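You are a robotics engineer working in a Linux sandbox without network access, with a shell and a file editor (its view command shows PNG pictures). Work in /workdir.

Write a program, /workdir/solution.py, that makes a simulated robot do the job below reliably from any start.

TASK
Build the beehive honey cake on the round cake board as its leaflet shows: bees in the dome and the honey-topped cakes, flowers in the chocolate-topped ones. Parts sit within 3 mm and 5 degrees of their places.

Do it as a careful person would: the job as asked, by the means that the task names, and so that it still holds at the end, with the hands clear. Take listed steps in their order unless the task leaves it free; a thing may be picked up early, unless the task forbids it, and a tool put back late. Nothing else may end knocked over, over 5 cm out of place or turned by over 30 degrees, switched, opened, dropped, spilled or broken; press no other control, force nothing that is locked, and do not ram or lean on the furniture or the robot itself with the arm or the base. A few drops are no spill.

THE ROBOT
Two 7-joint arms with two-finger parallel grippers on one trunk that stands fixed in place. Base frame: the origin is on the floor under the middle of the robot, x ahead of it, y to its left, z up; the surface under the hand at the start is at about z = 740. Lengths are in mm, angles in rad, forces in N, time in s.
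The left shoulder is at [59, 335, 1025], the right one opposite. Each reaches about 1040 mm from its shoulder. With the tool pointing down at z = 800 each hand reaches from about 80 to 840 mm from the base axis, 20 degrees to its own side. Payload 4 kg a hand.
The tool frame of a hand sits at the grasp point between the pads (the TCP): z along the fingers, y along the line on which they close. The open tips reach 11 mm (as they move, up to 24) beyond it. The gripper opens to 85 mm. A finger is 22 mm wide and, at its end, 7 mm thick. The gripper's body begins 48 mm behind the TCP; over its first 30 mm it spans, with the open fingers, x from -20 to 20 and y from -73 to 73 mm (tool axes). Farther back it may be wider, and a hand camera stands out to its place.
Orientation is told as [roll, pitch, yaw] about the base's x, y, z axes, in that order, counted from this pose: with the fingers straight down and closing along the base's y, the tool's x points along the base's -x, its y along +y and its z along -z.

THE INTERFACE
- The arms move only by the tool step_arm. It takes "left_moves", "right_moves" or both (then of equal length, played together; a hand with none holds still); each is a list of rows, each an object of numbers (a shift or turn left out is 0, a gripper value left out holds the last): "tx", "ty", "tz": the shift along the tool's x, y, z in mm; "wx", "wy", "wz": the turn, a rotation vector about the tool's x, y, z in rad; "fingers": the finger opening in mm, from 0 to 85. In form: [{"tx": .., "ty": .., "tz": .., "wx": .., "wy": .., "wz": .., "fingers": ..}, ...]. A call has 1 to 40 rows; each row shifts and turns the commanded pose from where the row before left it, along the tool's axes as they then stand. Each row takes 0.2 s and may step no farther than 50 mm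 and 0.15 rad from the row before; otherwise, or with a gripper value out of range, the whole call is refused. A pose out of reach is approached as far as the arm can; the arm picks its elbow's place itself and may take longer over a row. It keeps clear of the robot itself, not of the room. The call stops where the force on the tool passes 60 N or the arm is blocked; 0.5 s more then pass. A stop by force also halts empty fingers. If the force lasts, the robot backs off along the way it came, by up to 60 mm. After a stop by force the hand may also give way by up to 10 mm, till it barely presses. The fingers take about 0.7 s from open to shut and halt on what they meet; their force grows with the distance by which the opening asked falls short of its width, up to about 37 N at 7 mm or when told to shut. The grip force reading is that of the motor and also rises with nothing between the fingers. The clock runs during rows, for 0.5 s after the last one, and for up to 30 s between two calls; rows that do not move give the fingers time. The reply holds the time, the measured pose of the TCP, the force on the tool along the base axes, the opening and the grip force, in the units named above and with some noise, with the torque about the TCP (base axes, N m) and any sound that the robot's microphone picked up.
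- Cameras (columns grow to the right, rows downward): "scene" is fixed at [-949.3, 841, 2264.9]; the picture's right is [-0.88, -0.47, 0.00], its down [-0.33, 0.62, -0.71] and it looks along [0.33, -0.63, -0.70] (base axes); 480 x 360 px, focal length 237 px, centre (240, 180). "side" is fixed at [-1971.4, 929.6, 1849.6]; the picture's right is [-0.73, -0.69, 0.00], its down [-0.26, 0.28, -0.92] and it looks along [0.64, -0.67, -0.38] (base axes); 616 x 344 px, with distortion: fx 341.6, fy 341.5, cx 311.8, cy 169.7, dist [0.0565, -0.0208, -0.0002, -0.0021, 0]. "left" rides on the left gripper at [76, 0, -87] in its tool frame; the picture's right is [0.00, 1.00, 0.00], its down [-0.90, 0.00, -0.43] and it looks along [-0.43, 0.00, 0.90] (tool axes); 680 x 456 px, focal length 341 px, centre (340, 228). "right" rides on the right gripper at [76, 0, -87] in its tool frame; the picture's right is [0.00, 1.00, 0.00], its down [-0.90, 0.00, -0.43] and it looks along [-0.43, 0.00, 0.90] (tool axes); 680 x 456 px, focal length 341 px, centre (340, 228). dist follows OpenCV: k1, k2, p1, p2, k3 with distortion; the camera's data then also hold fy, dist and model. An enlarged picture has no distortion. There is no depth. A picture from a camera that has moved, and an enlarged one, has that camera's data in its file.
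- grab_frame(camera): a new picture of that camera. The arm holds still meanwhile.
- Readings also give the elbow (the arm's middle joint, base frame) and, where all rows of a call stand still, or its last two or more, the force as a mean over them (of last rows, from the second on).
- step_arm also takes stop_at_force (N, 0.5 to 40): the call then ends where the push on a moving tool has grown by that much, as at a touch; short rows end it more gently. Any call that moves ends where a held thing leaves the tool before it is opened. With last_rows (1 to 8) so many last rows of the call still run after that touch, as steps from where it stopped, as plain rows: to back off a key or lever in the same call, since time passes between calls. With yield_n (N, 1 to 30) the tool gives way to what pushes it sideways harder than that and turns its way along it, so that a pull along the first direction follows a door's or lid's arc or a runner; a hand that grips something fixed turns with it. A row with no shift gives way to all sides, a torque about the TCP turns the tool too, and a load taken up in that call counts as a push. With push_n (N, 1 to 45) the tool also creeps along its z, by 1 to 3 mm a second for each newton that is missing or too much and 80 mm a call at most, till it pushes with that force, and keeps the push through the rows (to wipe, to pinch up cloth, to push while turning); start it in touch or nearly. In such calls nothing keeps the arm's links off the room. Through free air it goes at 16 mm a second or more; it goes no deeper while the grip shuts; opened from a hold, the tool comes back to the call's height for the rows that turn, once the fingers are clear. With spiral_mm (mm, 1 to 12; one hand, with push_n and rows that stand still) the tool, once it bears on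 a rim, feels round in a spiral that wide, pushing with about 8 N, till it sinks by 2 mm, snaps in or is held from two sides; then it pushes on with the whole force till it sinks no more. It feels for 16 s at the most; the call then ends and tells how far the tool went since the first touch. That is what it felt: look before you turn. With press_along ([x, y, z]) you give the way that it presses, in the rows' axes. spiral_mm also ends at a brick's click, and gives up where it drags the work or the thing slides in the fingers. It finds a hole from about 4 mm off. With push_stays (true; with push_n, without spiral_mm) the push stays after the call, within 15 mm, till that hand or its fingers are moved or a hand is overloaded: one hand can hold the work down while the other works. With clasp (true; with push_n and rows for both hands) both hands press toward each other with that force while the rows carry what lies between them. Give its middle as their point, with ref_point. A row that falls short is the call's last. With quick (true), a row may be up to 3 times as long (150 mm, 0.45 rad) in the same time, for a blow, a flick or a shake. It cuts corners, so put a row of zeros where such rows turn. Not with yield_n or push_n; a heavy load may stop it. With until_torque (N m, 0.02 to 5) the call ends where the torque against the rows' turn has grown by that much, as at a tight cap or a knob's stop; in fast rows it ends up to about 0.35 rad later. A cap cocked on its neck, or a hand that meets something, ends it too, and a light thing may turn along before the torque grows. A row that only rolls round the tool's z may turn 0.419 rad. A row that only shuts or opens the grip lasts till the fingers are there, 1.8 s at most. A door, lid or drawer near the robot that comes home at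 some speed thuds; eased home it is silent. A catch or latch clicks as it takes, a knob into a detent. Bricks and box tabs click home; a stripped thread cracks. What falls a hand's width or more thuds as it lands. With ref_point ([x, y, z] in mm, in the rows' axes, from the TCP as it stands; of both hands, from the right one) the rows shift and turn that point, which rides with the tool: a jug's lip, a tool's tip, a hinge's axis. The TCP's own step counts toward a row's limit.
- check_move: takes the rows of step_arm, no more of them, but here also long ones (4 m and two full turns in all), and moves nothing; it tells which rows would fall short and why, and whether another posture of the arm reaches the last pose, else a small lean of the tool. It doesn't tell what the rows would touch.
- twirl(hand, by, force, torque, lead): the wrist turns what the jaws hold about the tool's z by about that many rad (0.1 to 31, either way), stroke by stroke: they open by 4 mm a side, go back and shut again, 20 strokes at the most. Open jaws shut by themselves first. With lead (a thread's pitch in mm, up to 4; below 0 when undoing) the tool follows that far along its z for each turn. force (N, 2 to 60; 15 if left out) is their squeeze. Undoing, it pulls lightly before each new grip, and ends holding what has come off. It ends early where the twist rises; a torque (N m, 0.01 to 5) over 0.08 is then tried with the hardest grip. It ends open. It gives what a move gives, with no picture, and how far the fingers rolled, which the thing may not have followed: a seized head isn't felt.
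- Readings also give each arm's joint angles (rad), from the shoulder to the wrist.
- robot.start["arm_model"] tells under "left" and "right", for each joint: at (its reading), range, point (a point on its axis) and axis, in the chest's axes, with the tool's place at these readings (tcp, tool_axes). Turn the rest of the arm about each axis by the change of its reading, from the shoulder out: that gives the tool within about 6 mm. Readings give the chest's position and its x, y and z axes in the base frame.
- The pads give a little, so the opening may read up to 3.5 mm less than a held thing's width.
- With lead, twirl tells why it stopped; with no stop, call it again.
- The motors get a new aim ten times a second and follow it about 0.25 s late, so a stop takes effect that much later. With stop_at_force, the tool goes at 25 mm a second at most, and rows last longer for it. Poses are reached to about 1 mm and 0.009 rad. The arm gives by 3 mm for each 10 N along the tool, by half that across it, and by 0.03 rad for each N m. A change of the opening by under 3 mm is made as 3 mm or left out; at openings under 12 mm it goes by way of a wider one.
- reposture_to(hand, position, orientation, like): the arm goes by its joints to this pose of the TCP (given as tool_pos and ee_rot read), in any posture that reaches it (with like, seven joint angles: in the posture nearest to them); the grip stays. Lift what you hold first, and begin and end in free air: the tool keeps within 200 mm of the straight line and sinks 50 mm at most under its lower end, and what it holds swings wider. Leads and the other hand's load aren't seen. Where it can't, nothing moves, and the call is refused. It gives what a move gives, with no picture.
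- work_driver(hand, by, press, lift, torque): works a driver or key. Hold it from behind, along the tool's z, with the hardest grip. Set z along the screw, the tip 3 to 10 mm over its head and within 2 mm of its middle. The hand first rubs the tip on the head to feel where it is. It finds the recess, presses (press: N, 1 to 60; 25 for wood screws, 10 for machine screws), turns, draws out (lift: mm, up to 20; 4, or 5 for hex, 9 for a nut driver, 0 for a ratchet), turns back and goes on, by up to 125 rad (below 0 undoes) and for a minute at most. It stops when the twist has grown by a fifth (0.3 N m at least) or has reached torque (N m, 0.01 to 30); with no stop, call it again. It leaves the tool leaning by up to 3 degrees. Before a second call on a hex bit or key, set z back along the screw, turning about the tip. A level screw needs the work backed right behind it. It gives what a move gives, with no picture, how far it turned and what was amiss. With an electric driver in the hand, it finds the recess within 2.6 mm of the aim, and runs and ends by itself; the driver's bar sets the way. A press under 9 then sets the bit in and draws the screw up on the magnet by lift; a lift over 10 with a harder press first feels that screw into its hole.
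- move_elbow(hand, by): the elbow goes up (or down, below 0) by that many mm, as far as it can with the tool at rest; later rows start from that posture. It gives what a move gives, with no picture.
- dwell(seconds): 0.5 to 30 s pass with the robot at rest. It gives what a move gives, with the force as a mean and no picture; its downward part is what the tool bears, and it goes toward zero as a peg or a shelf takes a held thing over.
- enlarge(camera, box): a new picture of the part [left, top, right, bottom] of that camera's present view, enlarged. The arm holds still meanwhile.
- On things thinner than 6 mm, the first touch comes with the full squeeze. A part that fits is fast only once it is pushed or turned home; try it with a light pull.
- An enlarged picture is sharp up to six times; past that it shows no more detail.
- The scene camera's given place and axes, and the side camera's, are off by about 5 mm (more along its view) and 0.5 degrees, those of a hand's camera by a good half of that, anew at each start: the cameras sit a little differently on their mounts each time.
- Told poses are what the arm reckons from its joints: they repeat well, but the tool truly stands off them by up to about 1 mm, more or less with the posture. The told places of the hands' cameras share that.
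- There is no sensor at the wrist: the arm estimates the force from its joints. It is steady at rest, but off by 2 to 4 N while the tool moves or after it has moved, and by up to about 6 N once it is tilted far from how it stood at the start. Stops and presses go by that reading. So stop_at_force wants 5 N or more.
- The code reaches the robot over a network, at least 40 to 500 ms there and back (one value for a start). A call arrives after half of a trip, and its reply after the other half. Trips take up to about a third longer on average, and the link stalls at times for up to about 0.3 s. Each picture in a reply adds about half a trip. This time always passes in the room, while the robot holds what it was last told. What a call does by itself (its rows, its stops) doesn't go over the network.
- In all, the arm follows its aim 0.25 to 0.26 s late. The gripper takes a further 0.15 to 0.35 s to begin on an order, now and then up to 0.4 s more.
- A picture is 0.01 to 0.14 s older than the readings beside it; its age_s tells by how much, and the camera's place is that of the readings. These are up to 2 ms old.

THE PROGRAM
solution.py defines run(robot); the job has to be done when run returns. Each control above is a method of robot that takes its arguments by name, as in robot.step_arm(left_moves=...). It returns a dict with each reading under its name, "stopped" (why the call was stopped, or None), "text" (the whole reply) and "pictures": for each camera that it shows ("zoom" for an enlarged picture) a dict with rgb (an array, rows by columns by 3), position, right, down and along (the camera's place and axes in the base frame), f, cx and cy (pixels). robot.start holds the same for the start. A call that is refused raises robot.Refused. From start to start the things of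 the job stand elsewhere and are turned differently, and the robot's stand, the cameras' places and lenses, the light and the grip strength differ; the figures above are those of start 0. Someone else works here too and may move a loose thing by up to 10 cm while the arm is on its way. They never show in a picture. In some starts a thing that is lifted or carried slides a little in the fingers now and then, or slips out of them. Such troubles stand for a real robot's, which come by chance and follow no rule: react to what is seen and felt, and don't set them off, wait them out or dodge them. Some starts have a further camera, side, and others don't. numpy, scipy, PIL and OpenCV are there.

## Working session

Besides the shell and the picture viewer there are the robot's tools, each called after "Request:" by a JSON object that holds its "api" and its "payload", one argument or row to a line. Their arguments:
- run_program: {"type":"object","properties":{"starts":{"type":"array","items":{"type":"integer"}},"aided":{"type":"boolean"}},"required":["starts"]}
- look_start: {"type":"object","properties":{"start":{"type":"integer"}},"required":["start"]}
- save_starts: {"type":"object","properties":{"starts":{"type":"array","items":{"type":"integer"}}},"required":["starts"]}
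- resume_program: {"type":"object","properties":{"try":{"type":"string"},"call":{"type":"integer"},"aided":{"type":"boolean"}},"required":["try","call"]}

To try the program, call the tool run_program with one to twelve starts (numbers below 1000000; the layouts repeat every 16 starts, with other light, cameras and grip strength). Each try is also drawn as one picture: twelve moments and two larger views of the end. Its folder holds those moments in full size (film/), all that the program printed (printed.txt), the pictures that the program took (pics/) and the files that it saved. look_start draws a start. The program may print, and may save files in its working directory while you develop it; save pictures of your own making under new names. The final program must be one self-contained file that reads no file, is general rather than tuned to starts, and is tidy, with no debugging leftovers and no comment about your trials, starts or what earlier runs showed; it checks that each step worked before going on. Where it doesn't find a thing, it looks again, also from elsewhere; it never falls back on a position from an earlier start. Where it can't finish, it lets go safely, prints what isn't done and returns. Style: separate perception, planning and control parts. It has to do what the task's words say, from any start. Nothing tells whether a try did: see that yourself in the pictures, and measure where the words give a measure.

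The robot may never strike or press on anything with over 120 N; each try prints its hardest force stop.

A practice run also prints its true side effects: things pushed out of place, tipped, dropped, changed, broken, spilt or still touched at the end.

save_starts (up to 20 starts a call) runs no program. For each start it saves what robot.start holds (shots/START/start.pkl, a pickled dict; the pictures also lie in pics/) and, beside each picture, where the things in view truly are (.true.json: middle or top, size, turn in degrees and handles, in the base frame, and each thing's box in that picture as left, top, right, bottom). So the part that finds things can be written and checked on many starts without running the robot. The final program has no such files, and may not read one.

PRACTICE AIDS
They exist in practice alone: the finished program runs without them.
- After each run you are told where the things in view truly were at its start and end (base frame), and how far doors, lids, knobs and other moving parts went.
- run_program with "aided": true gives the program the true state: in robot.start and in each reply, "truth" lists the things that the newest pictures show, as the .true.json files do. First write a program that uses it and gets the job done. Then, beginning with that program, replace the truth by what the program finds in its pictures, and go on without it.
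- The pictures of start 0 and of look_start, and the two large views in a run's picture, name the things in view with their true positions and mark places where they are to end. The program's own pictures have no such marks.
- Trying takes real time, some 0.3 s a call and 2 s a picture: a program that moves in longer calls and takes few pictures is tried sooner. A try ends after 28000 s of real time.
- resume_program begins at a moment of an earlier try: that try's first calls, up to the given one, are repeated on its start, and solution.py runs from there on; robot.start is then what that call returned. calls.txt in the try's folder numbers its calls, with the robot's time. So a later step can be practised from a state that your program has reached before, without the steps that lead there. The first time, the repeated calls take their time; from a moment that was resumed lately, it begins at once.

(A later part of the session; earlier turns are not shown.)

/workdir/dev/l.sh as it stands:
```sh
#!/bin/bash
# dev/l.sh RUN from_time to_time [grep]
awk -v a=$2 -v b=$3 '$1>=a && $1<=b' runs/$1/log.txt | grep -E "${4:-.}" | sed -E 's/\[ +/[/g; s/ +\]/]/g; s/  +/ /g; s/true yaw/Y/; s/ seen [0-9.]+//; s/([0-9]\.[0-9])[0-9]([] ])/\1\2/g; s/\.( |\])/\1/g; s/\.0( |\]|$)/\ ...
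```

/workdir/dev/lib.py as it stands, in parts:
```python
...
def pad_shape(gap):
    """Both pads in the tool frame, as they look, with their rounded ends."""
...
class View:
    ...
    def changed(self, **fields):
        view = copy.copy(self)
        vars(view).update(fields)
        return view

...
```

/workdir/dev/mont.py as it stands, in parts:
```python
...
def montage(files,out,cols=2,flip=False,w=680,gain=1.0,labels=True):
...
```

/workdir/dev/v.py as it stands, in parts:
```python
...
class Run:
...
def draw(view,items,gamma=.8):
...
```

Request:
{"api": "run_program", "payload": {
  "starts": [32,33,34,35,36,37,40,41],
  "aided": true
}}

```text
start 32: the program ran to its end; ended at 1148 s after 587 calls; force stops 0; side effects: none; picture: runs/027_start32/film.png
truly, at the start (base frame, mm): round cake board middle [653.0, 95.0, 753.0], turned -89.0 degrees; doorway cake layer middle [458.0, 364.0, 748.0], turned 85.0 degrees; widest plain cake layer middle [754.0, 300.0, 748.0], turned -91.0 degrees; wide cake layer middle [845.0, 448.0, 748.0], turned 9.0 degrees; medium cake layer middle [611.0, 476.0, 748.0], turned 119.0 degrees; narrow cake layer middle [788.0, -430.0, 748.0], turned 140.0 degrees; solid cake layer middle [865.0, -184.0, 748.0], turned -74.0 degrees; glazed cake dome middle [718.0, -277.0, 751.0], turned -153.0 degrees; honey-topped comb cake middle [614.0, -96.0, 756.0], turned 132.0 degrees; chocolate-topped comb cake middle [762.0, -102.0, 756.0], turned 165.0 degrees; honey-topped comb cake middle [949.0, -159.0, 756.0], turned 13.0 degrees; chocolate-topped comb cake middle [405.0, -113.0, 756.0], turned 88.0 degrees; honey-topped comb cake middle [335.0, -245.0, 756.0], turned -17.0 degrees; chocolate-topped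 comb cake middle [623.0, -249.0, 756.0], turned -124.0 degrees; sugar bee middle [682.0, -129.0, 747.0], turned -154.0 degrees; sugar flower middle [617.0, -425.0, 756.0], turned -166.0 degrees
truly, at the end (base frame, mm): round cake board middle [653.0, 95.0, 753.0], turned -89.0 degrees; doorway cake layer middle [653.0, 95.0, 768.0], turned -89.0 degrees; widest plain cake layer middle [652.0, 95.0, 784.0], turned -103.0 degrees; wide cake layer middle [652.0, 95.0, 800.0], turned -79.0 degrees; medium cake layer middle [652.0, 95.0, 816.0], turned 76.0 degrees; narrow cake layer middle [653.0, 95.0, 832.0], turned 172.0 degrees; solid cake layer middle [652.0, 95.0, 848.0], turned -43.0 degrees; glazed cake dome middle [653.0, 96.0, 867.0], turned -92.0 degrees; honey-topped comb cake middle [655.0, 4.0, 776.0], turned -148.0 degrees; chocolate-topped comb cake middle [575.0, 47.0, 776.0], turned -89.0 degrees; honey-topped comb cake middle [572.0, 139.0, 776.0], turned -29.0 degrees; chocolate-topped comb cake middle [650.0, 186.0, 776.0], turned 151.0 degrees; honey-topped comb cake middle [730.0, 143.0, 776.0], turned 31.0 degrees; chocolate-topped comb cake middle [732.0, 52.0, 776.0], turned 151.0 degrees; sugar bee middle [655.0, 4.0, 791.0], turned -88.0 degrees; sugar flower middle [575.0, 48.0, 790.0], turned -89.0 degrees
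widest plain layer: the widest plain layer isn't where it was

start 33: the program ran to its end; ended at 1071 s after 580 calls; force stops 0; side effects: none; picture: runs/027_start33/film.png
truly, at the start (base frame, mm): round cake board middle [653.0, 196.0, 753.0], turned -88.0 degrees; doorway cake layer middle [541.0, 573.0, 748.0], turned -178.0 degrees; widest plain cake layer middle [745.0, 405.0, 748.0], turned -90.0 degrees; wide cake layer middle [731.0, 535.0, 748.0], turned 97.0 degrees; medium cake layer middle [502.0, 415.0, 748.0], turned -90.0 degrees; narrow cake layer middle [779.0, 12.0, 748.0], turned -88.0 degrees; solid cake layer middle [819.0, -272.0, 748.0], turned 65.0 degrees; glazed cake dome middle [715.0, -114.0, 751.0], turned 64.0 degrees; honey-topped comb cake middle [378.0, -80.0, 756.0], turned -115.0 degrees; chocolate-topped comb cake middle [672.0, 4.0, 756.0], turned 50.0 degrees; honey-topped comb cake middle [794.0, -85.0, 756.0], turned 40.0 degrees; chocolate-topped comb cake middle [923.0, -107.0, 756.0], turned -43.0 degrees; honey-topped comb cake middle [590.0, -329.0, 756.0], turned 101.0 degrees; chocolate-topped comb cake middle [799.0, -173.0, 756.0], turned 119.0 degrees; sugar bee middle [444.0, 216.0, 747.0], turned 105.0 degrees; sugar flower middle [636.0, -139.0, 756.0], turned 156.0 degrees
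truly, at the end (base frame, mm): round cake board middle [653.0, 196.0, 753.0], turned -88.0 degrees; doorway cake layer middle [653.0, 196.0, 768.0], turned -87.0 degrees; widest plain cake layer middle [653.0, 196.0, 784.0], turned -103.0 degrees; wide cake layer middle [653.0, 196.0, 800.0], turned 69.0 degrees; medium cake layer middle [653.0, 196.0, 816.0], turned -117.0 degrees; narrow cake layer middle [653.0, 197.0, 832.0], turned -160.0 degrees; solid cake layer middle [653.0, 196.0, 848.0], turned 142.0 degrees; glazed cake dome middle [653.0, 197.0, 867.0], turned 144.0 degrees; honey-topped comb cake middle [572.0, 239.0, 776.0], turned -88.0 degrees; chocolate-topped comb cake middle [732.0, 154.0, 776.0], turned 92.0 degrees; honey-topped comb cake middle [729.0, 245.0, 776.0], turned 32.0 degrees; chocolate-topped comb cake middle [576.0, 148.0, 776.0], turned -88.0 degrees; honey-topped comb cake middle [657.0, 105.0, 776.0], turned 93.0 degrees; chocolate-topped comb cake middle [649.0, 288.0, 776.0], turned 92.0 degrees; sugar bee middle [657.0, 105.0, 791.0], turned -89.0 degrees; sugar flower middle [576.0, 148.0, 790.0], turned -16.0 degrees
sugar bee: stopped in row 1 (left hand): the held thing left the tool

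start 34: the program ran to its end; ended at 1152 s after 579 calls; force stops 0; side effects: none; picture: runs/027_start34/film.png
truly, at the start (base frame, mm): round cake board middle [619.0, 47.0, 753.0], turned -89.0 degrees; doorway cake layer middle [463.0, 438.0, 748.0], turned -132.0 degrees; widest plain cake layer middle [640.0, 268.0, 748.0], turned -177.0 degrees; wide cake layer middle [804.0, 395.0, 748.0], turned 60.0 degrees; medium cake layer middle [507.0, 274.0, 748.0], turned -174.0 degrees; narrow cake layer middle [743.0, -218.0, 748.0], turned 2.0 degrees; solid cake layer middle [663.0, -350.0, 748.0], turned -6.0 degrees; glazed cake dome middle [575.0, -467.0, 751.0], turned -152.0 degrees; honey-topped comb cake middle [796.0, -318.0, 756.0], turned 45.0 degrees; chocolate-topped comb cake middle [398.0, 44.0, 756.0], turned 35.0 degrees; honey-topped comb cake middle [655.0, -220.0, 756.0], turned -63.0 degrees; chocolate-topped comb cake middle [402.0, -414.0, 756.0], turned 67.0 degrees; honey-topped comb cake middle [704.0, -123.0, 756.0], turned -88.0 degrees; chocolate-topped comb cake middle [594.0, -139.0, 756.0], turned -170.0 degrees; sugar bee middle [430.0, -254.0, 747.0], turned 63.0 degrees; sugar flower middle [384.0, -177.0, 756.0], turned 16.0 degrees
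truly, at the end (base frame, mm): round cake board middle [619.0, 47.0, 753.0], turned -89.0 degrees; doorway cake layer middle [619.0, 47.0, 768.0], turned -92.0 degrees; widest plain cake layer middle [620.0, 47.0, 784.0], turned 154.0 degrees; wide cake layer middle [620.0, 47.0, 800.0], turned 90.0 degrees; medium cake layer middle [619.0, 47.0, 816.0], turned 172.0 degrees; narrow cake layer middle [619.0, 47.0, 832.0], turned 18.0 degrees; solid cake layer middle [619.0, 47.0, 848.0], turned -20.0 degrees; glazed cake dome middle [619.0, 47.0, 867.0], turned 178.0 degrees; honey-topped comb cake middle [621.0, -44.0, 776.0], turned 91.0 degrees; chocolate-topped comb cake middle [617.0, 138.0, 776.0], turned 151.0 degrees; honey-topped comb cake middle [697.0, 94.0, 776.0], turned -89.0 degrees; chocolate-topped comb cake middle [541.0, 0.0, 776.0], turned -149.0 degrees; honey-topped comb cake middle [539.0, 91.0, 776.0], turned 32.0 degrees; chocolate-topped comb cake middle [699.0, 4.0, 776.0], turned 91.0 degrees; sugar bee middle [539.0, 91.0, 791.0], turned -89.0 degrees; sugar flower middle [541.0, 0.0, 790.0], turned -161.0 degrees

start 35: the program ran to its end; ended at 2370 s after 1181 calls; force stops 0; side effects: none; picture: runs/027_start35/film.png
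truly, at the start (base frame, mm): round cake board middle [655.0, 0.0, 753.0], turned -90.0 degrees; doorway cake layer middle [427.0, 326.0, 748.0], turned -157.0 degrees; widest plain cake layer middle [740.0, 211.0, 748.0], turned -88.0 degrees; wide cake layer middle [621.0, 393.0, 748.0], turned -91.0 degrees; medium cake layer middle [593.0, 249.0, 748.0], turned -103.0 degrees; narrow cake layer middle [770.0, -184.0, 748.0], turned -84.0 degrees; solid cake layer middle [724.0, -401.0, 748.0], turned 123.0 degrees; glazed cake dome middle [782.0, -301.0, 751.0], turned -10.0 degrees; honey-topped comb cake middle [362.0, -307.0, 756.0], turned 141.0 degrees; chocolate-topped comb cake middle [680.0, -176.0, 756.0], turned -63.0 degrees; honey-topped comb cake middle [885.0, -325.0, 756.0], turned 142.0 degrees; chocolate-topped comb cake middle [372.0, -412.0, 756.0], turned -9.0 degrees; honey-topped comb cake middle [714.0, -311.0, 756.0], turned -94.0 degrees; chocolate-topped comb cake middle [398.0, -219.0, 756.0], turned -30.0 degrees; sugar bee middle [479.0, 46.0, 747.0], turned -78.0 degrees; sugar flower middle [465.0, -16.0, 756.0], turned -18.0 degrees
truly, at the end (base frame, mm): round cake board middle [655.0, 0.0, 753.0], turned -90.0 degrees; doorway cake layer middle [655.0, 0.0, 768.0], turned -90.0 degrees; widest plain cake layer middle [655.0, 0.0, 784.0], turned -103.0 degrees; wide cake layer middle [655.0, 0.0, 800.0], turned -121.0 degrees; medium cake layer middle [655.0, 0.0, 816.0], turned -118.0 degrees; narrow cake layer middle [478.0, 155.0, 748.0], turned -50.0 degrees; solid cake layer middle [724.0, -401.0, 748.0], turned 123.0 degrees; honey-topped comb cake middle [362.0, -307.0, 756.0], turned 141.0 degrees; chocolate-topped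 comb cake middle [680.0, -176.0, 756.0], turned -63.0 degrees; honey-topped comb cake middle [885.0, -325.0, 756.0], turned 142.0 degrees; chocolate-topped comb cake middle [372.0, -412.0, 756.0], turned -9.0 degrees; honey-topped comb cake middle [714.0, -311.0, 756.0], turned -94.0 degrees; chocolate-topped comb cake middle [398.0, -219.0, 756.0], turned -30.0 degrees; sugar bee middle [517.0, -294.0, 747.0], turned 160.0 degrees; star die middle [355.0, -628.0, 763.0], turned -90.0 degrees; flower die middle [435.0, -628.0, 763.0], turned -90.0 degrees
doorway layer: the doorway layer isn't where it was
doorway layer: the doorway layer isn't where it was
narrow layer: the board isn't where it was
Not in place: 1 x doorway layer, 1 x widest plain layer, 1 x wide layer, 1 x medium layer, 1 x narrow layer, 1 x solid layer, 1 x dome, 3 x honey-topped cake, 3 x chocolate-topped cake, 4 x sugar bee, 3 x sugar flower

start 36: the program ran to its end; ended at 801 s after 455 calls; force stops 0; side effects: none; picture: runs/027_start36/film.png
truly, at the start (base frame, mm): round cake board middle [605.0, 100.0, 753.0], turned -90.0 degrees; doorway cake layer middle [532.0, 479.0, 748.0], turned 60.0 degrees; widest plain cake layer middle [688.0, 300.0, 748.0], turned -93.0 degrees; wide cake layer middle [711.0, 455.0, 748.0], turned -84.0 degrees; medium cake layer middle [549.0, 309.0, 748.0], turned -109.0 degrees; narrow cake layer middle [768.0, -155.0, 748.0], turned -90.0 degrees; solid cake layer middle [871.0, -233.0, 748.0], turned -63.0 degrees; glazed cake dome middle [597.0, -383.0, 751.0], turned 80.0 degrees; honey-topped comb cake middle [663.0, -231.0, 756.0], turned -170.0 degrees; chocolate-topped comb cake middle [584.0, -88.0, 756.0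], turned 159.0 degrees; honey-topped comb cake middle [758.0, -387.0, 756.0], turned -54.0 degrees; chocolate-topped comb cake middle [555.0, -202.0, 756.0], turned 112.0 degrees; honey-topped comb cake middle [671.0, -344.0, 756.0], turned -140.0 degrees; chocolate-topped comb cake middle [577.0, -278.0, 756.0], turned -178.0 degrees; sugar bee middle [384.0, -216.0, 747.0], turned 81.0 degrees; sugar flower middle [386.0, 8.0, 756.0], turned -102.0 degrees
truly, at the end (base frame, mm): round cake board middle [605.0, 100.0, 753.0], turned -90.0 degrees; doorway cake layer middle [605.0, 100.0, 768.0], turned -92.0 degrees; widest plain cake layer middle [606.0, 100.0, 784.0], turned -123.0 degrees; wide cake layer middle [605.0, 100.0, 800.0], turned -129.0 degrees; medium cake layer middle [605.0, 100.0, 816.0], turned -139.0 degrees; narrow cake layer middle [606.0, 100.0, 832.0], turned 162.0 degrees; solid cake layer middle [605.0, 100.0, 848.0], turned 12.0 degrees; glazed cake dome middle [606.0, 100.0, 867.0], turned 50.0 degrees; honey-topped comb cake middle [685.0, 145.0, 776.0], turned 90.0 degrees; chocolate-topped comb cake middle [605.0, 191.0, 776.0], turned -90.0 degrees; honey-topped comb cake middle [526.0, 146.0, 776.0], turned -30.0 degrees; chocolate-topped comb cake middle [684.0, 55.0, 776.0], turned 150.0 degrees; honey-topped comb cake middle [605.0, 10.0, 776.0], turned 150.0 degrees; chocolate-topped comb cake middle [526.0, 55.0, 776.0], turned -150.0 degrees; sugar flower middle [386.0, 8.0, 756.0], turned -102.0 degrees; sugar bee middle [553.0, -316.0, 754.0], turned -88.0 degrees
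narrow layer: stopped in row 7 (right hand): the held thing left the tool
sugar bee: the sugar bee isn't where it was
Not in place: 1 x sugar bee, 3 x sugar flower

start 37: the program ran to its end; ended at 1073 s after 598 calls; force stops 0; side effects: none; picture: runs/027_start37/film.png
truly, at the start (base frame, mm): round cake board middle [641.0, 157.0, 753.0], turned -89.0 degrees; doorway cake layer middle [590.0, 532.0, 748.0], turned 87.0 degrees; widest plain cake layer middle [716.0, 366.0, 748.0], turned -78.0 degrees; wide cake layer middle [754.0, 507.0, 748.0], turned -93.0 degrees; medium cake layer middle [558.0, 382.0, 748.0], turned -66.0 degrees; narrow cake layer middle [964.0, -121.0, 748.0], turned -156.0 degrees; solid cake layer middle [847.0, -293.0, 748.0], turned 8.0 degrees; glazed cake dome middle [684.0, -202.0, 751.0], turned -120.0 degrees; honey-topped comb cake middle [464.0, 118.0, 756.0], turned 98.0 degrees; chocolate-topped comb cake middle [678.0, -59.0, 756.0], turned 140.0 degrees; honey-topped comb cake middle [767.0, -69.0, 756.0], turned 166.0 degrees; chocolate-topped comb cake middle [611.0, -176.0, 756.0], turned -84.0 degrees; honey-topped comb cake middle [437.0, -145.0, 756.0], turned -145.0 degrees; chocolate-topped comb cake middle [429.0, -348.0, 756.0], turned 43.0 degrees; sugar bee middle [681.0, -265.0, 747.0], turned -53.0 degrees; sugar flower middle [599.0, -260.0, 756.0], turned -4.0 degrees
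truly, at the end (base frame, mm): round cake board middle [641.0, 157.0, 753.0], turned -89.0 degrees; doorway cake layer middle [640.0, 157.0, 768.0], turned -89.0 degrees; widest plain cake layer middle [640.0, 156.0, 784.0], turned -92.0 degrees; wide cake layer middle [641.0, 157.0, 800.0], turned -107.0 degrees; medium cake layer middle [640.0, 156.0, 816.0], turned -80.0 degrees; narrow cake layer middle [640.0, 157.0, 832.0], turned -125.0 degrees; solid cake layer middle [641.0, 156.0, 848.0], turned 69.0 degrees; glazed cake dome middle [640.0, 157.0, 867.0], turned -164.0 degrees; honey-topped comb cake middle [718.0, 204.0, 776.0], turned 92.0 degrees; chocolate-topped comb cake middle [638.0, 248.0, 776.0], turned 92.0 degrees; honey-topped comb cake middle [561.0, 201.0, 776.0], turned 91.0 degrees; chocolate-topped comb cake middle [563.0, 109.0, 776.0], turned -29.0 degrees; honey-topped comb cake middle [643.0, 66.0, 776.0], turned -149.0 degrees; chocolate-topped comb cake middle [720.0, 113.0, 776.0], turned 92.0 degrees; sugar bee middle [643.0, 66.0, 791.0], turned -88.0 degrees; sugar flower middle [564.0, 109.0, 790.0], turned 55.0 degrees
narrow layer: the board isn't where it was
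sugar bee: stopped in row 3 (right hand): the held thing left the tool
sugar bee: the sugar bee isn't where it was

start 40: the program ran to its end; ended at 967 s after 575 calls; force stops 0; side effects: none; picture: runs/027_start40/film.png
truly, at the start (base frame, mm): round cake board middle [676.0, 217.0, 753.0], turned -91.0 degrees; doorway cake layer middle [487.0, 580.0, 748.0], turned -73.0 degrees; widest plain cake layer middle [746.0, 424.0, 748.0], turned 3.0 degrees; wide cake layer middle [717.0, 560.0, 748.0], turned -87.0 degrees; medium cake layer middle [447.0, 359.0, 748.0], turned -140.0 degrees; narrow cake layer middle [789.0, 8.0, 748.0], turned -90.0 degrees; solid cake layer middle [734.0, -101.0, 748.0], turned 98.0 degrees; glazed cake dome middle [871.0, -191.0, 751.0], turned 53.0 degrees; honey-topped comb cake middle [694.0, 24.0, 756.0], turned 106.0 degrees; chocolate-topped comb cake middle [365.0, -152.0, 756.0], turned 31.0 degrees; honey-topped comb cake middle [614.0, -260.0, 756.0], turned -169.0 degrees; chocolate-topped comb cake middle [619.0, -151.0, 756.0], turned -138.0 degrees; honey-topped comb cake middle [920.0, -94.0, 756.0], turned -124.0 degrees; chocolate-topped comb cake middle [760.0, -182.0, 756.0], turned 57.0 degrees; sugar bee middle [369.0, 72.0, 747.0], turned -29.0 degrees; sugar flower middle [433.0, 261.0, 756.0], turned -4.0 degrees
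truly, at the end (base frame, mm): round cake board middle [676.0, 217.0, 753.0], turned -91.0 degrees; doorway cake layer middle [676.0, 217.0, 768.0], turned -90.0 degrees; widest plain cake layer middle [676.0, 217.0, 784.0], turned -13.0 degrees; wide cake layer middle [676.0, 217.0, 800.0], turned -148.0 degrees; medium cake layer middle [676.0, 217.0, 816.0], turned -157.0 degrees; narrow cake layer middle [677.0, 217.0, 832.0], turned -138.0 degrees; solid cake layer middle [676.0, 217.0, 848.0], turned 66.0 degrees; honey-topped comb cake middle [756.0, 260.0, 776.0], turned 149.0 degrees; chocolate-topped comb cake middle [597.0, 173.0, 776.0], turned -31.0 degrees; honey-topped comb cake middle [599.0, 265.0, 776.0], turned 149.0 degrees; chocolate-topped comb cake middle [678.0, 308.0, 776.0], turned -151.0 degrees; honey-topped comb cake middle [675.0, 126.0, 776.0], turned -91.0 degrees; sugar bee middle [675.0, 126.0, 791.0], turned -91.0 degrees; sugar flower middle [597.0, 173.0, 790.0], turned -19.0 degrees; barrel lid middle [340.0, -525.0, 751.0], turned -90.0 degrees; star die middle [355.0, -428.0, 763.0], turned -90.0 degrees
narrow layer: stopped in row 2 (left hand): the held thing left the tool

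start 41: the program ran to its end; ended at 930 s after 573 calls; force stops 0; side effects: none; picture: runs/027_start41/film.png
truly, at the start (base frame, mm): round cake board middle [655.0, 150.0, 753.0], turned -90.0 degrees; doorway cake layer middle [404.0, 487.0, 748.0], turned -83.0 degrees; widest plain cake layer middle [613.0, 392.0, 748.0], turned -89.0 degrees; wide cake layer middle [854.0, 495.0, 748.0], turned -77.0 degrees; medium cake layer middle [430.0, 343.0, 748.0], turned -113.0 degrees; narrow cake layer middle [792.0, -358.0, 748.0], turned 23.0 degrees; solid cake layer middle [806.0, -147.0, 748.0], turned -69.0 degrees; glazed cake dome middle [777.0, -241.0, 751.0], turned -171.0 degrees; honey-topped comb cake middle [621.0, -49.0, 756.0], turned -114.0 degrees; chocolate-topped comb cake middle [700.0, -88.0, 756.0], turned -103.0 degrees; honey-topped comb cake middle [696.0, -168.0, 756.0], turned 10.0 degrees; chocolate-topped comb cake middle [466.0, 31.0, 756.0], turned 29.0 degrees; honey-topped comb cake middle [463.0, -120.0, 756.0], turned -153.0 degrees; chocolate-topped comb cake middle [918.0, -141.0, 756.0], turned 12.0 degrees; sugar bee middle [638.0, -237.0, 747.0], turned -119.0 degrees; sugar flower middle [780.0, -21.0, 756.0], turned -20.0 degrees
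truly, at the end (base frame, mm): round cake board middle [655.0, 150.0, 753.0], turned -90.0 degrees; doorway cake layer middle [655.0, 150.0, 768.0], turned -89.0 degrees; widest plain cake layer middle [655.0, 150.0, 784.0], turned -104.0 degrees; wide cake layer middle [655.0, 150.0, 800.0], turned -62.0 degrees; medium cake layer middle [655.0, 150.0, 816.0], turned -128.0 degrees; narrow cake layer middle [655.0, 150.0, 832.0], turned 98.0 degrees; solid cake layer middle [656.0, 150.0, 848.0], turned -10.0 degrees; glazed cake dome middle [655.0, 149.0, 867.0], turned -82.0 degrees; honey-topped comb cake middle [575.0, 196.0, 776.0], turned -90.0 degrees; chocolate-topped comb cake middle [733.0, 105.0, 776.0], turned -89.0 degrees; honey-topped comb cake middle [733.0, 196.0, 776.0], turned 90.0 degrees; chocolate-topped comb cake middle [655.0, 241.0, 776.0], turned 150.0 degrees; honey-topped comb cake middle [655.0, 59.0, 776.0], turned -150.0 degrees; chocolate-topped comb cake middle [575.0, 105.0, 776.0], turned -30.0 degrees; sugar flower middle [576.0, 105.0, 790.0], turned 54.0 degrees; sugar flower middle [733.0, 105.0, 790.0], turned -162.0 degrees
```

```bash
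cd /workdir; dev/l.sh 027_start35 0 480 'board|STUDY|MISHAP|PLAN|door|CHECK|detect' | cut -c1-150 | head -60
```

```text
 88 c77 detect p40 22s ('missing', ['honey-topped cake', 'honey-topped cake', 'chocolate-topped cake'])
 88 c77 detect p10 0s []
 88 c77 detect p10 1s []
 88 c77 detect p10 1s []
 88 c77 detect p12 0s []
 88 c77 detect p12 0s []
 88 c77 detect p12 0s []
 88 c77 detect p12 0s []
 88 c77 detect p12 0s [('honey-top', [382.0, -290.0, 772])]
 88 c77 detect p18 0s [('honey-top', [720.0, -311.0, 740])]
 133 c82 STUDY p42 2s honey-top [720 -311 740] [714.3 -311.4 740] yaw 85.5 tilt 0 q 0.5 ERR [0.4 -0.5 0] Y -94 tilt 0 foot 740
 133 c82 detect p10 0s []
 133 c82 detect p10 1s []
 133 c82 detect p10 1s []
 133 c82 detect p12 0s []
 133 c82 detect p12 0s []
 133 c82 detect p12 0s []
 133 c82 detect p12 0s []
 133 c82 detect p12 0s [('honey-top', [382.0, -290.0, 772])]
 133 c82 detect p18 0s []
 133 c82 detect p18 1s [('honey-top', [527.0, -621.0, 756])]
 133 c82 detect p18 1s [('honey-top', [531.0, -617.0, 762])]
 133 c82 detect p18 1s [('honey-top', [532.0, -614.0, 766])]
 133 c82 detect p18 1s [('honey-top', [533.0, -614.0, 767])]
 133 c82 detect p18 1s []
 133 c82 detect p20 0s []
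 133 c82 detect p20 1s [('honey-top', [398.0, -285.0, 756])]
 133 c82 detect p20 1s [('honey-top', [402.0, -281.0, 762])]
 133 c82 detect p20 1s [('honey-top', [719.0, -302.0, 766])]
 133 c82 detect p20 1s [('honey-top', [718.0, -299.0, 767])]
 133 c82 detect p20 1s []
 133 c82 detect p22 0s [('honey-top', [890.0, -333.0, 740])]
 155 c86 STUDY p44 2s honey-top [890 -333 740] [887.4 -321 740] yaw 81.9 tilt 0 q 0.6 ERR [2.5 4 0] Y 142 tilt 0 foot 740
 155 c86 detect p10 0s [('chocolate', [376.0, -414.0, 740])]
 167 c90 STUDY p46 2s chocolate [376 -414 740] NONE ERR [4.2 -1.5 0] Y -9 tilt 0 foot 740
 167 c90 detect p10 0s []
 167 c90 detect p10 0s []
 167 c90 detect p12 0s [('chocolate', [377.0, -420.0, 740])]
 167 c90 detect p12 0s [('chocolate', [383.0, -405.0, 756])]
 167 c90 detect p12 0s [('chocolate', [388.0, -394.0, 766])]
 167 c90 detect p12 0s [('chocolate', [389.0, -392.0, 767])]
 167 c90 detect p12 0s [('chocolate', [390.0, -387.0, 772])]
 167 c90 detect p18 0s []
 167 c90 detect p18 0s []
 167 c90 detect p18 0s []
 167 c90 detect p18 0s []
 167 c90 detect p18 0s []
 167 c90 detect p18 0s [('chocolate', [426.0, -238.0, 772])]
 167 c90 detect p20 0s [('chocolate', [373.0, -420.0, 740])]
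 167 c90 detect p20 1s [('chocolate', [386.0, -405.0, 756])]
 167 c90 detect p20 1s [('chocolate', [390.0, -401.0, 762])]
 167 c90 detect p20 1s [('chocolate', [395.0, -395.0, 766])]
 167 c90 detect p20 1s [('chocolate', [399.0, -394.0, 767])]
 167 c90 detect p20 1s []
 167 c90 detect p22 1s []
 167 c90 detect p22 1s []
 167 c90 detect p22 1s []
 167 c90 detect p22 1s []
 167 c90 detect p22 1s []
 167 c90 detect p24 0s []
```

```bash
cd /workdir; dev/l.sh 027_start36 500 900 'STUDY|MISHAP|PLAN|FILL|detect' | cut -c1-150 | head -30; dev/l.sh 027_start37 0 1100 'STUDY|MISHAP|NONE' | cut -c1-150; python3 -m dev.g 027_start{32,33,34,36,37,40,41} | grep -E 'start|sugar'
```

```text
 522 c318 FILL 12 chocolate-topped cake True
 522 c318 PLAN sugar bee [349 -118 747] 4s left cost 10.4 w22.7 lean 0 az -38 cam- > table lean 8 az 45 camv
 558 c336 PLAN sugar bee [381 -79 747] 4s right cost 7.1 w22.8 lean 42 az -68 camv > hold lean 50 az 114 cam^
 598 c356 PLAN sugar bee [606 10 798] 0s left cost 0.2 w22.9 lean 0 az -61 cam- > goal lean 1 az 0 cam-
 635 c375 FILL 13 sugar bee True
 635 c375 PLAN sugar bee [430 -395 747] 4s left cost 8.3 w22.7 lean 48 az -41 cam^ > hold lean 43 az 53 camv
 665 c391 PLAN sugar bee [604 10 798] 0s left cost 0.3 w22.9 lean 0 az -118 cam- > goal lean 0 az 0 cam-
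 694 c408 FILL 14 sugar bee True
 694 c408 PLAN sugar bee [392 -217 747] 4s right cost 7.7 w22.6 lean 35 az 172 camv > hold lean 53 az -36 cam^
 730 c428 PLAN sugar bee [527 147 798] 0s left cost 0.7 w13.6 lean 0 az 46 cam- > goal lean 0 az -90 cam-
 766 c446 FILL 15 sugar bee True
 766 c446 PLAN sugar bee [561 -299 764] 0s right cost 1.8 w13.8 lean 15 az 66 cam^ > goal lean 9 az 78 cam^
 776 c449 MISHAP the sugar bee isn't where it was
 784 c453 STUDY p156 9s sugar bee [561 -299 764] [554.7 -311.1 748.9] yaw 91.2 tilt 134.1 q 0.8 ERR [1.8 0.1 -0.5] Y -88 tilt 134 foot 734
 784 c453 PLAN sugar bee [555 -311 749] 3s None
 801 c455 PLAN sugar bee [555 -311 749] 3s None
 801 c455 FILL 16 sugar bee False
 801 c455 PLAN sugar bee [555 -311 749] 3s None
 801 c455 FILL 16 sugar bee False
 801 c455 PLAN sugar bee [555 -311 749] 3s None
 801 c455 FILL 16 sugar bee False
 801 c455 PLAN sugar bee [555 -311 749] 3s None
 801 c455 FILL 16 sugar bee False
 801 c455 PLAN sugar bee [555 -311 749] 3s None
 801 c455 FILL 16 sugar bee False
 246 c162 MISHAP stopped in row 3 (right hand): the held thing left the tool
 256 c166 p71 board NONE ERR [-1 -1.2 0] Y -89 tilt 0 foot 740
 256 c166 MISHAP the board isn't where it was
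 256 c167 MISHAP the arm has no free way
 263 c169 MISHAP stopped in row 13 (right hand): the force on the tool changed by as much as was asked
 272 c175 STUDY p73 0s board [640 156 766] [641.3 156.6 766] yaw -88.8 tilt 0 q 0.8 ERR [0.4 -0.3 0] Y -89 tilt 0 foot 740
 287 c181 p75 narrow la NONE ERR [0.5 0.9 15.4] Y -110 tilt 0 foot 740
 287 c181 p76 narrow la NONE ERR [0.5 0.9 15.4] Y -110 tilt 0 foot 740
 287 c181 STUDY p75 0s narrow la [620 380 755] [618.7 378.2 739.4] yaw 46.3 tilt 0.4 q 1 ERR [-0.3 -0.7 -0.5] Y -110 tilt 0 foot 740
 298 c187 MISHAP stopped in row 3 (left hand): the held thing left the tool
 502 c301 MISHAP stopped in row 3 (left hand): the held thing left the tool
 638 c373 MISHAP stopped in row 3 (right hand): the held thing left the tool
 640 c375 p134 held None NONE ERR [90 22.8 49.5] Y -53 tilt 90 foot 738
 641 c376 MISHAP the sugar bee isn't where it was
 652 c382 p137 sugar bee NONE ERR [89.2 28.2 -5.6] Y -53 tilt 90 foot 738
 652 c382 STUDY p136 9s sugar bee [770 -237 748] [769.6 -236.2 745.9] yaw 171.3 tilt 89.7 q 0.9 ERR [88.9 22.1 -1.1] Y -53 tilt 90 foot 738
 772 c443 p153 sugar bee NONE ERR [0.6 -1.3 -0] Y -53 tilt 90 foot 738
 772 c443 MISHAP the sugar bee isn't where it was
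 784 c447 p155 sugar bee NONE ERR [0.6 -1.3 -0] Y -53 tilt 90 foot 738
 784 c447 STUDY p154 9s sugar bee [677 -271 747] [675.7 -270 746.2] yaw -44.7 tilt 89.9 q 0.9 ERR [0 -1 -0.8] Y -53 tilt 90 foot 738
 835 c467 MISHAP the arm has no free way
027_start32
  sugar bee +0.2/0 +0.5/2 +0.0/0 +0.3/0 +0.6/3 +0.2/1 +0.0/1 +0.4/1 +0.7/2 +0.4/1 +0.4/1 +0.7/3 +1.5/4 +0.3/1 +0.6/3 +0.0/1 +0.3/0 +0.6/0 +0.9/2
  sugar flo +0.6/2 +0.6/2 +1.0/1
027_start33
  sugar bee +0.1/1 +0.3/0 +0.3/1 +0.1/1 +0.0/0 +0.3/1 +0.6/0 +0.9/2 +0.2/1 +0.2/0 +0.5/3 +0.4/0 +0.7/2 +1.5/3 +0.2/1 +0.4/1 +0.7/3
  sugar flo +1.0/1 +1.0/1 +0.3/1
027_start34
  sugar bee +0.1/1 +0.4/0 +0.7/2 +0.2/1 +0.0/0 +0.3/0 +0.6/2 +0.3/1 +0.6/2 +0.4/2 +0.0/0 +0.3/0 +0.6/2 +0.1/1 +0.4/0 +0.7/2 +0.2/1 +0.4/0 +0.7/2 +0.1/1 +0.0/0 +0.3/0 +0.6/2
  sugar flo +0.6/2 +0.6/2 +1.0/1
027_start36
  sugar bee +0.2/0 +0.5/1 +0.1/0 +0.4/2 +0.0/0 +0.3/0 +0.6/1 +0.2/1 +0.0/0 +0.3/0 +0.6/2 +0.7/0 +1.0/2 +0.6/1
027_start37
  sugar bee +0.3/2 +0.1/0 +0.4/0 +0.7/3 +1.4/15! +1.6/16 +0.5/0 +0.5/3 +0.1/0 +0.4/0 +0.7/0 +1.0/3 +0.3/1 +0.6/3 +0.4/1 +0.2/1 +0.4/1
  sugar flo +0.5/2 +1.1/1 +0.5/2
027_start40
  sugar bee +0.1/1 -0.1/1 +0.1/1 +0.4/1 +0.7/3 +0.1/1 -0.1/0 +0.2/0 +0.5/2 +0.1/1 +0.5/0 +0.8/3 -0.1/1 -0.1/0 +0.2/0 +0.5/2
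  sugar flo +0.6/2 +0.6/2 +0.9/1
027_start41
  sugar bee +0.2/0 +0.5/2 +0.2/0 +0.5/2 +0.0/0 +0.3/0 +0.6/2 +0.1/1 +0.4/1 +0.0/1 +0.3/0 +0.6/2 +0.1/0 +0.4/1 +0.5/0 +0.8/2 +0.2/0 +0.5/2 +0.0/0 +0.3/0 +0.6/1
  sugar flo +1.0/1 +0.6/1 +1.0/1
```

```bash
cd /workdir; export OMP_NUM_THREADS=1; dev/l.sh 027_start35 0 900 'cal|board|STUDY|MISHAP|PLAN|door' | grep -v detect | cut -c1-140 | head -48; python3 -m dev.ev 027_start35 3 18 20 42 46 36 38
```

```text
 9 c7 cal 0.48
 18 c12 cal 0.84
 133 c82 STUDY p42 2s honey-top [720 -311 740] [714.3 -311.4 740] yaw 85.5 tilt 0 q 0.5 ERR [0.4 -0.5 0] Y -94 tilt 0 foot 740
 155 c86 STUDY p44 2s honey-top [890 -333 740] [887.4 -321 740] yaw 81.9 tilt 0 q 0.6 ERR [2.5 4 0] Y 142 tilt 0 foot 740
 167 c90 STUDY p46 2s chocolate [376 -414 740] NONE ERR [4.2 -1.5 0] Y -9 tilt 0 foot 740
 195 c92 p48 doorway l [430.6 326.5 740] yaw 0 tilt 0 q 0.9 d [3.5 0.2 0] ERR [3.7 0.6 0] Y -157 tilt 0 foot 740
 204 c95 p49 doorway l [427.3 326 740] yaw 0 tilt 0 q 1 d [-3.3 -0.6 0] ERR [0.4 0 0] Y -157 tilt 0 foot 740
 208 c97 p50 doorway l [427 326.6 740] yaw 0 tilt 0 q 1 d [-0.3 0.7 0] ERR [0 0.7 0] Y -157 tilt 0 foot 740
 217 c100 p51 doorway l NONE ERR [0 0.7 0] Y -157 tilt 0 foot 740
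 217 c100 MISHAP the doorway layer isn't where it was
 222 c104 p52 doorway l NONE ERR [0 0.7 0] Y -157 tilt 0 foot 740
 222 c104 p53 doorway l [430.9 326.9 743.5] yaw 0 tilt 0.2 q 0.8 d [3.9 0.2 3.5] ERR [3.9 0.9 3.5] Y -157 tilt 0 foot 740
 222 c104 STUDY p52 1s doorway l [427 327 740] NONE ERR [0 0.7 0] Y -157 tilt 0 foot 740
 230 c110 p55 doorway l NONE ERR [4.4 2 2.1] Y -157 tilt 0 foot 740
 230 c110 p56 doorway l [430.9 326.6 744.9] yaw 0 tilt 0.1 q 1 d [-0.4 -1.3 2.8] ERR [4 0.7 4.9] Y -157 tilt 0 foot 740
 230 c110 STUDY p55 1s doorway l [431 328 742] [431 327.2 744.2] yaw 0 tilt 2.2 q 0.6 ERR [4 1 4.2] Y -157 tilt 0 foot 740
 233 c112 p57 doorway l [430.9 326.5 744.3] yaw 0 tilt 2 q 0.6 d [-0 -0.8 0.1] ERR [3.9 0.2 4.3] Y -157 tilt 0 foot 740
 242 c115 p58 doorway l [431.3 326.3 744.3] yaw 0 tilt 0 q 0.6 d [0.4 -0.2 0] ERR [4.3 0.3 4.3] Y -157 tilt 0 foot 740
 246 c117 p59 doorway l [427.6 327.7 744.3] yaw 0 tilt 0 q 0.9 d [-3.7 1.4 0] ERR [0.7 1.7 4.3] Y -157 tilt 0 foot 740
 255 c120 p60 doorway l [424.1 330 747.1] yaw 0 tilt 0.6 q 0.9 d [-3.6 2.3 2.9] ERR [-3 4 7.2] Y -157 tilt 0 foot 740
 266 c123 p61 doorway l NONE ERR [-3 4 7.2] Y -157 tilt 0 foot 740
 266 c123 MISHAP the doorway layer isn't where it was
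 276 c127 p62 doorway l NONE ERR [-3 4 7.2] Y -157 tilt 0 foot 740
 276 c127 p63 doorway l NONE ERR [-3 4 7.2] Y -157 tilt 0 foot 740
 276 c127 STUDY p62 0s doorway l [424 330 747] [427.1 326.2 739.5] yaw -0 tilt 0.7 q 1 ERR [0.1 0.3 -0.5] Y -157 tilt 0 foot 740
 280 c129 p64 doorway l [427.4 325.8 739.5] yaw -0 tilt 0 q 1 d [0.2 -0.4 0] ERR [0.4 -0.2 -0.5] Y -157 tilt 0 foot 740
 283 c131 p65 doorway l [427.1 326.1 739.5] yaw -0 tilt 0 q 1 d [-0.3 0.4 0] ERR [0.1 0.2 -0.5] Y -157 tilt 0 foot 740
 289 c133 p66 doorway l [427 326.9 739.5] yaw -0 tilt 0 q 1 d [-0 0.8 0] ERR [0.1 1 -0.5] Y -157 tilt 0 foot 740
 289 c133 door yaw -158 ERR [0.1 1 -0.5] Y -157 tilt 0 foot 740
 289 c133 PLAN doorway layer [427 327 740] 0s left cost 1.3 w41.8 lean 0 az -83 cam- > goal lean 0 az -15 cam-
 297 c135 p67 doorway l [427.1 326.1 739.5] yaw -158 tilt 0 q 1 d [0.1 -0.8 0] ERR [0.2 0.2 -0.5] Y -157 tilt 0 foot 740
 299 c137 p68 doorway l [427 326.1 739.5] yaw -158 tilt 0 q 1 d [-0.1 -0 0] ERR [0.1 0.1 -0.5] Y -157 tilt 0 foot 740
 308 c143 p70 board [655.2 -0.2 766] yaw -90 tilt 0 q 0.9 d [-0.5 0 0] ERR [0.3 -0.2 0] Y -90 tilt 0 foot 740
 310 c145 p71 board [655.1 -0.2 766] yaw -90 tilt 0 q 0.8 d [-0.1 -0.1 0] ERR [0.2 -0.3 0] Y -90 tilt 0 foot 740
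 316 c149 p72 doorway l [655.7 -0.6 760] yaw -90 tilt 0 q 1 d [0.6 -0.3 0] ERR [0.8 -0.6 0] Y -90 tilt 0 foot 760
 320 c151 p73 doorway l [655.3 -0.7 760] yaw -90 tilt 0 q 1 d [-0.4 -0.1 0] ERR [0.3 -0.7 0] Y -90 tilt 0 foot 760
 320 c151 door yaw -90 ERR [0.3 -0.7 0] Y -90 tilt 0 foot 760
 320 c151 CHECK doorway layer 0.5/0 True
 320 c151 FILL 0 doorway layer True
 320 c151 PLAN widest plain layer [740 212 740] 0s left cost 0.8 w35.3 lean 0 az -15 cam- > goal lean 0 az -30 cam-
 334 c161 p77 board [655.1 -0.3 766] yaw -90 tilt 0 q 0.8 d [-0 -0.1 0] ERR [0.1 -0.3 0] Y -90 tilt 0 foot 740
 336 c163 p78 board [655 -0.2 766] yaw -90 tilt 0 q 0.8 d [-0.1 0 0] ERR [0 -0.3 0] Y -90 tilt 0 foot 740
 346 c170 PLAN wide layer [622 393 740] 0s left cost 0.4 w26.4 lean 0 az -0 cam- > goal lean 0 az -30 cam-
 362 c180 p83 board [655.2 -0 766] yaw -90 tilt 0 q 0.9 d [0.3 0.2 0] ERR [0.3 -0.1 0] Y -90 tilt 0 foot 740
 364 c182 p84 board [655.2 -0.1 766] yaw -90 tilt 0 q 0.9 d [-0 -0.1 0] ERR [0.2 -0.1 0] Y -90 tilt 0 foot 740
 370 c187 PLAN medium layer [593 249 740] 0s left cost 0.4 w17 lean 0 az -15 cam- > goal lean 0 az -30 cam-
 385 c198 p89 board [655.3 -0 766] yaw -90 tilt 0 q 0.9 d [0.1 0.1 0] ERR [0.4 -0.1 0] Y -90 tilt 0 foot 740
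 387 c200 p90 board [655.1 -0.1 766] yaw -90 tilt 0 q 0.8 d [-0.2 -0 0] ERR [0.1 -0.1 0] Y -90 tilt 0 foot 740
```

View /workdir/view/a.png

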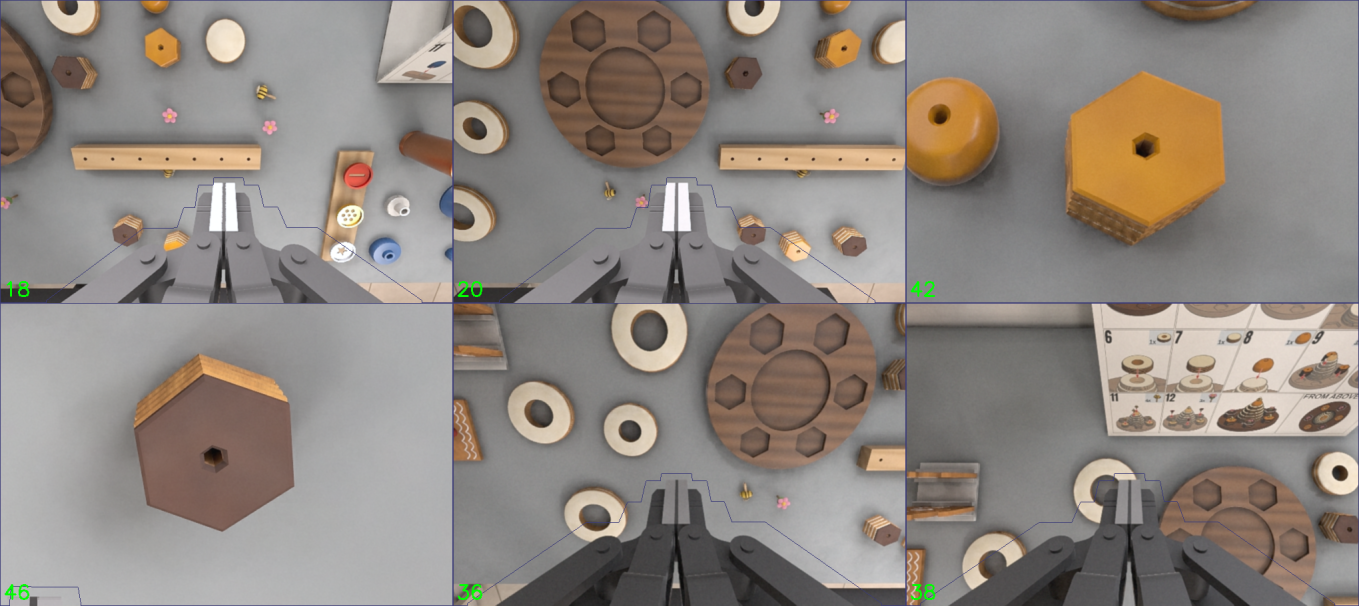

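```bash
cd /workdir; export OMP_NUM_THREADS=1; cat dev/v.py | head -40; cat > dev/t3.py <<'E'
from dev.ev import *
run=sys.argv[1];R=Run(run);ims=[]
for i in range(2,10):
    v=R[i];ims.append(draw(v.changed(clear=np.ones_like(v.clear)),[(pad_shape(v.gap),v.tool,'')]))
montage(ims,'view/a.png',cols=4,w=400)
E
python3 -m dev.t3 027_start35; grep -h ' cal ' runs/0{16,17,22,27}*/log.txt | awk '{printf "%s ",$4}'
```

```text
import pickle,json,time,glob,sys,os
from dev.lib import *
import dev.lib as lib
from dev.mont import montage
np.set_printoptions(precision=2,suppress=True,linewidth=170)
def ld(n,run):
    d=pickle.load(open(f'/workdir/runs/{run}/{n if isinstance(n,str) else "p%03d"%n}.pkl','rb'))
    if 'png' in d['pic']: d['pic']['rgb']=cv2.imdecode(d['pic']['png'],1)
    return d
def toolpose(r,h): return frame(r[h+'_tool_pos'],Rotation.from_euler('xyz',r[h+'_ee_rot']).as_matrix()@np.diag([-1.,1,-1]))
class Run:
    def __init__(s,run):
        s.run=run;s.n=len(glob.glob(f'/workdir/runs/{run}/p[0-9]*.pkl'));s.cam={}
        for i in(0,1):
            d=ld(i,run);s.cam[d['side']]=Camera(d['pic'],toolpose(d['r'],d['side']))
        f=f'/workdir/runs/{run}/mounts.pkl'
        if os.path.exists(f):
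            s.told={h:c.mount for h,c in s.cam.items()}
            for h,m in pickle.load(open(f,'rb')).items(): s.cam[h].mount=m
    def __getitem__(s,i):
        d=ld(i,s.run);h=d['side'];v=View(d['pic'],s.cam[h],toolpose(d['r'],h),d['r'][h+'_finger_gap']);v.side=h;v.i=i
        t=d['truth'] or [];v.truth=t['things'] if isinstance(t,dict) else t;return v
def draw(view,items,gamma=.8):
    im=np.ascontiguousarray((255*np.clip(view.rgb[...,::-1]/255,0,1)**gamma).astype(np.uint8))
    cs,_=cv2.findContours(view.clear.astype(np.uint8),cv2.RETR_LIST,cv2.CHAIN_APPROX_NONE);cv2.drawContours(im,cs,-1,(120,60,60),1)
    for it in items:
        shape,pose=it[:2]
        _,px,n,t,_=view.trace(shape,pose)
        for p,k in zip(px,t): cv2.circle(im,(int(p[0]*8),int(p[1]*8)),12 if view.focal>400 else 5,[(255,0,0),(255,0,255),(0,200,0),(0,255,255),(0,0,255)][k],-1,cv2.LINE_AA,3)
        if len(it)>2 and len(px): cv2.putText(im,it[2],tuple(np.clip(px.min(0).astype(int),12,600).tolist()),0,.5,(0,255,0),1,cv2.LINE_AA)
    if hasattr(view,'i'): cv2.putText(im,str(view.i),(5,445),0,1,(0,255,0),2)
    return im
def fs(f): return '%s yaw %.1f tilt %.1f q %.2f seen %.2f'%(f.pose[:3,3],np.degrees(yaw_of(f.pose)),np.degrees(tilt_of(f.pose)),f.quality,f.seen)
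M0=frame((76,0,-87),np.array([[0,1,0],[-.9021,0,-.4315],[-.4315,0,.9021]]).T)
def oldview(n,run,h='right',gap=85.,_c={}):
    if not _c: _c.update(Run('008_start0').cam)
    d=ld(n,run);p=d['pic'];T=frame(p['position'],Rotation.from_matrix(np.c_[p['right'],p['down'],p['along']]).as_matrix())@inv(M0)
    return View(p,_c[h],shifted(T,[0,1.8,.7] if h=='right' else [0,1.3,1]),d.get('gap',gap))
0.83 0.77 0.94 0.81 0.76 0.79 0.76 0.73 0.84 0.77 0.88 0.78 0.74 0.84 0.78 0.78 0.81 0.85 0.76 0.80 0.85 0.80 0.86 0.78 0.76 0.76 0.90 0.89 0.48 0.84 0.79 0.80 0.86 0.83 0.85 0.75 0.85 0.76 
```

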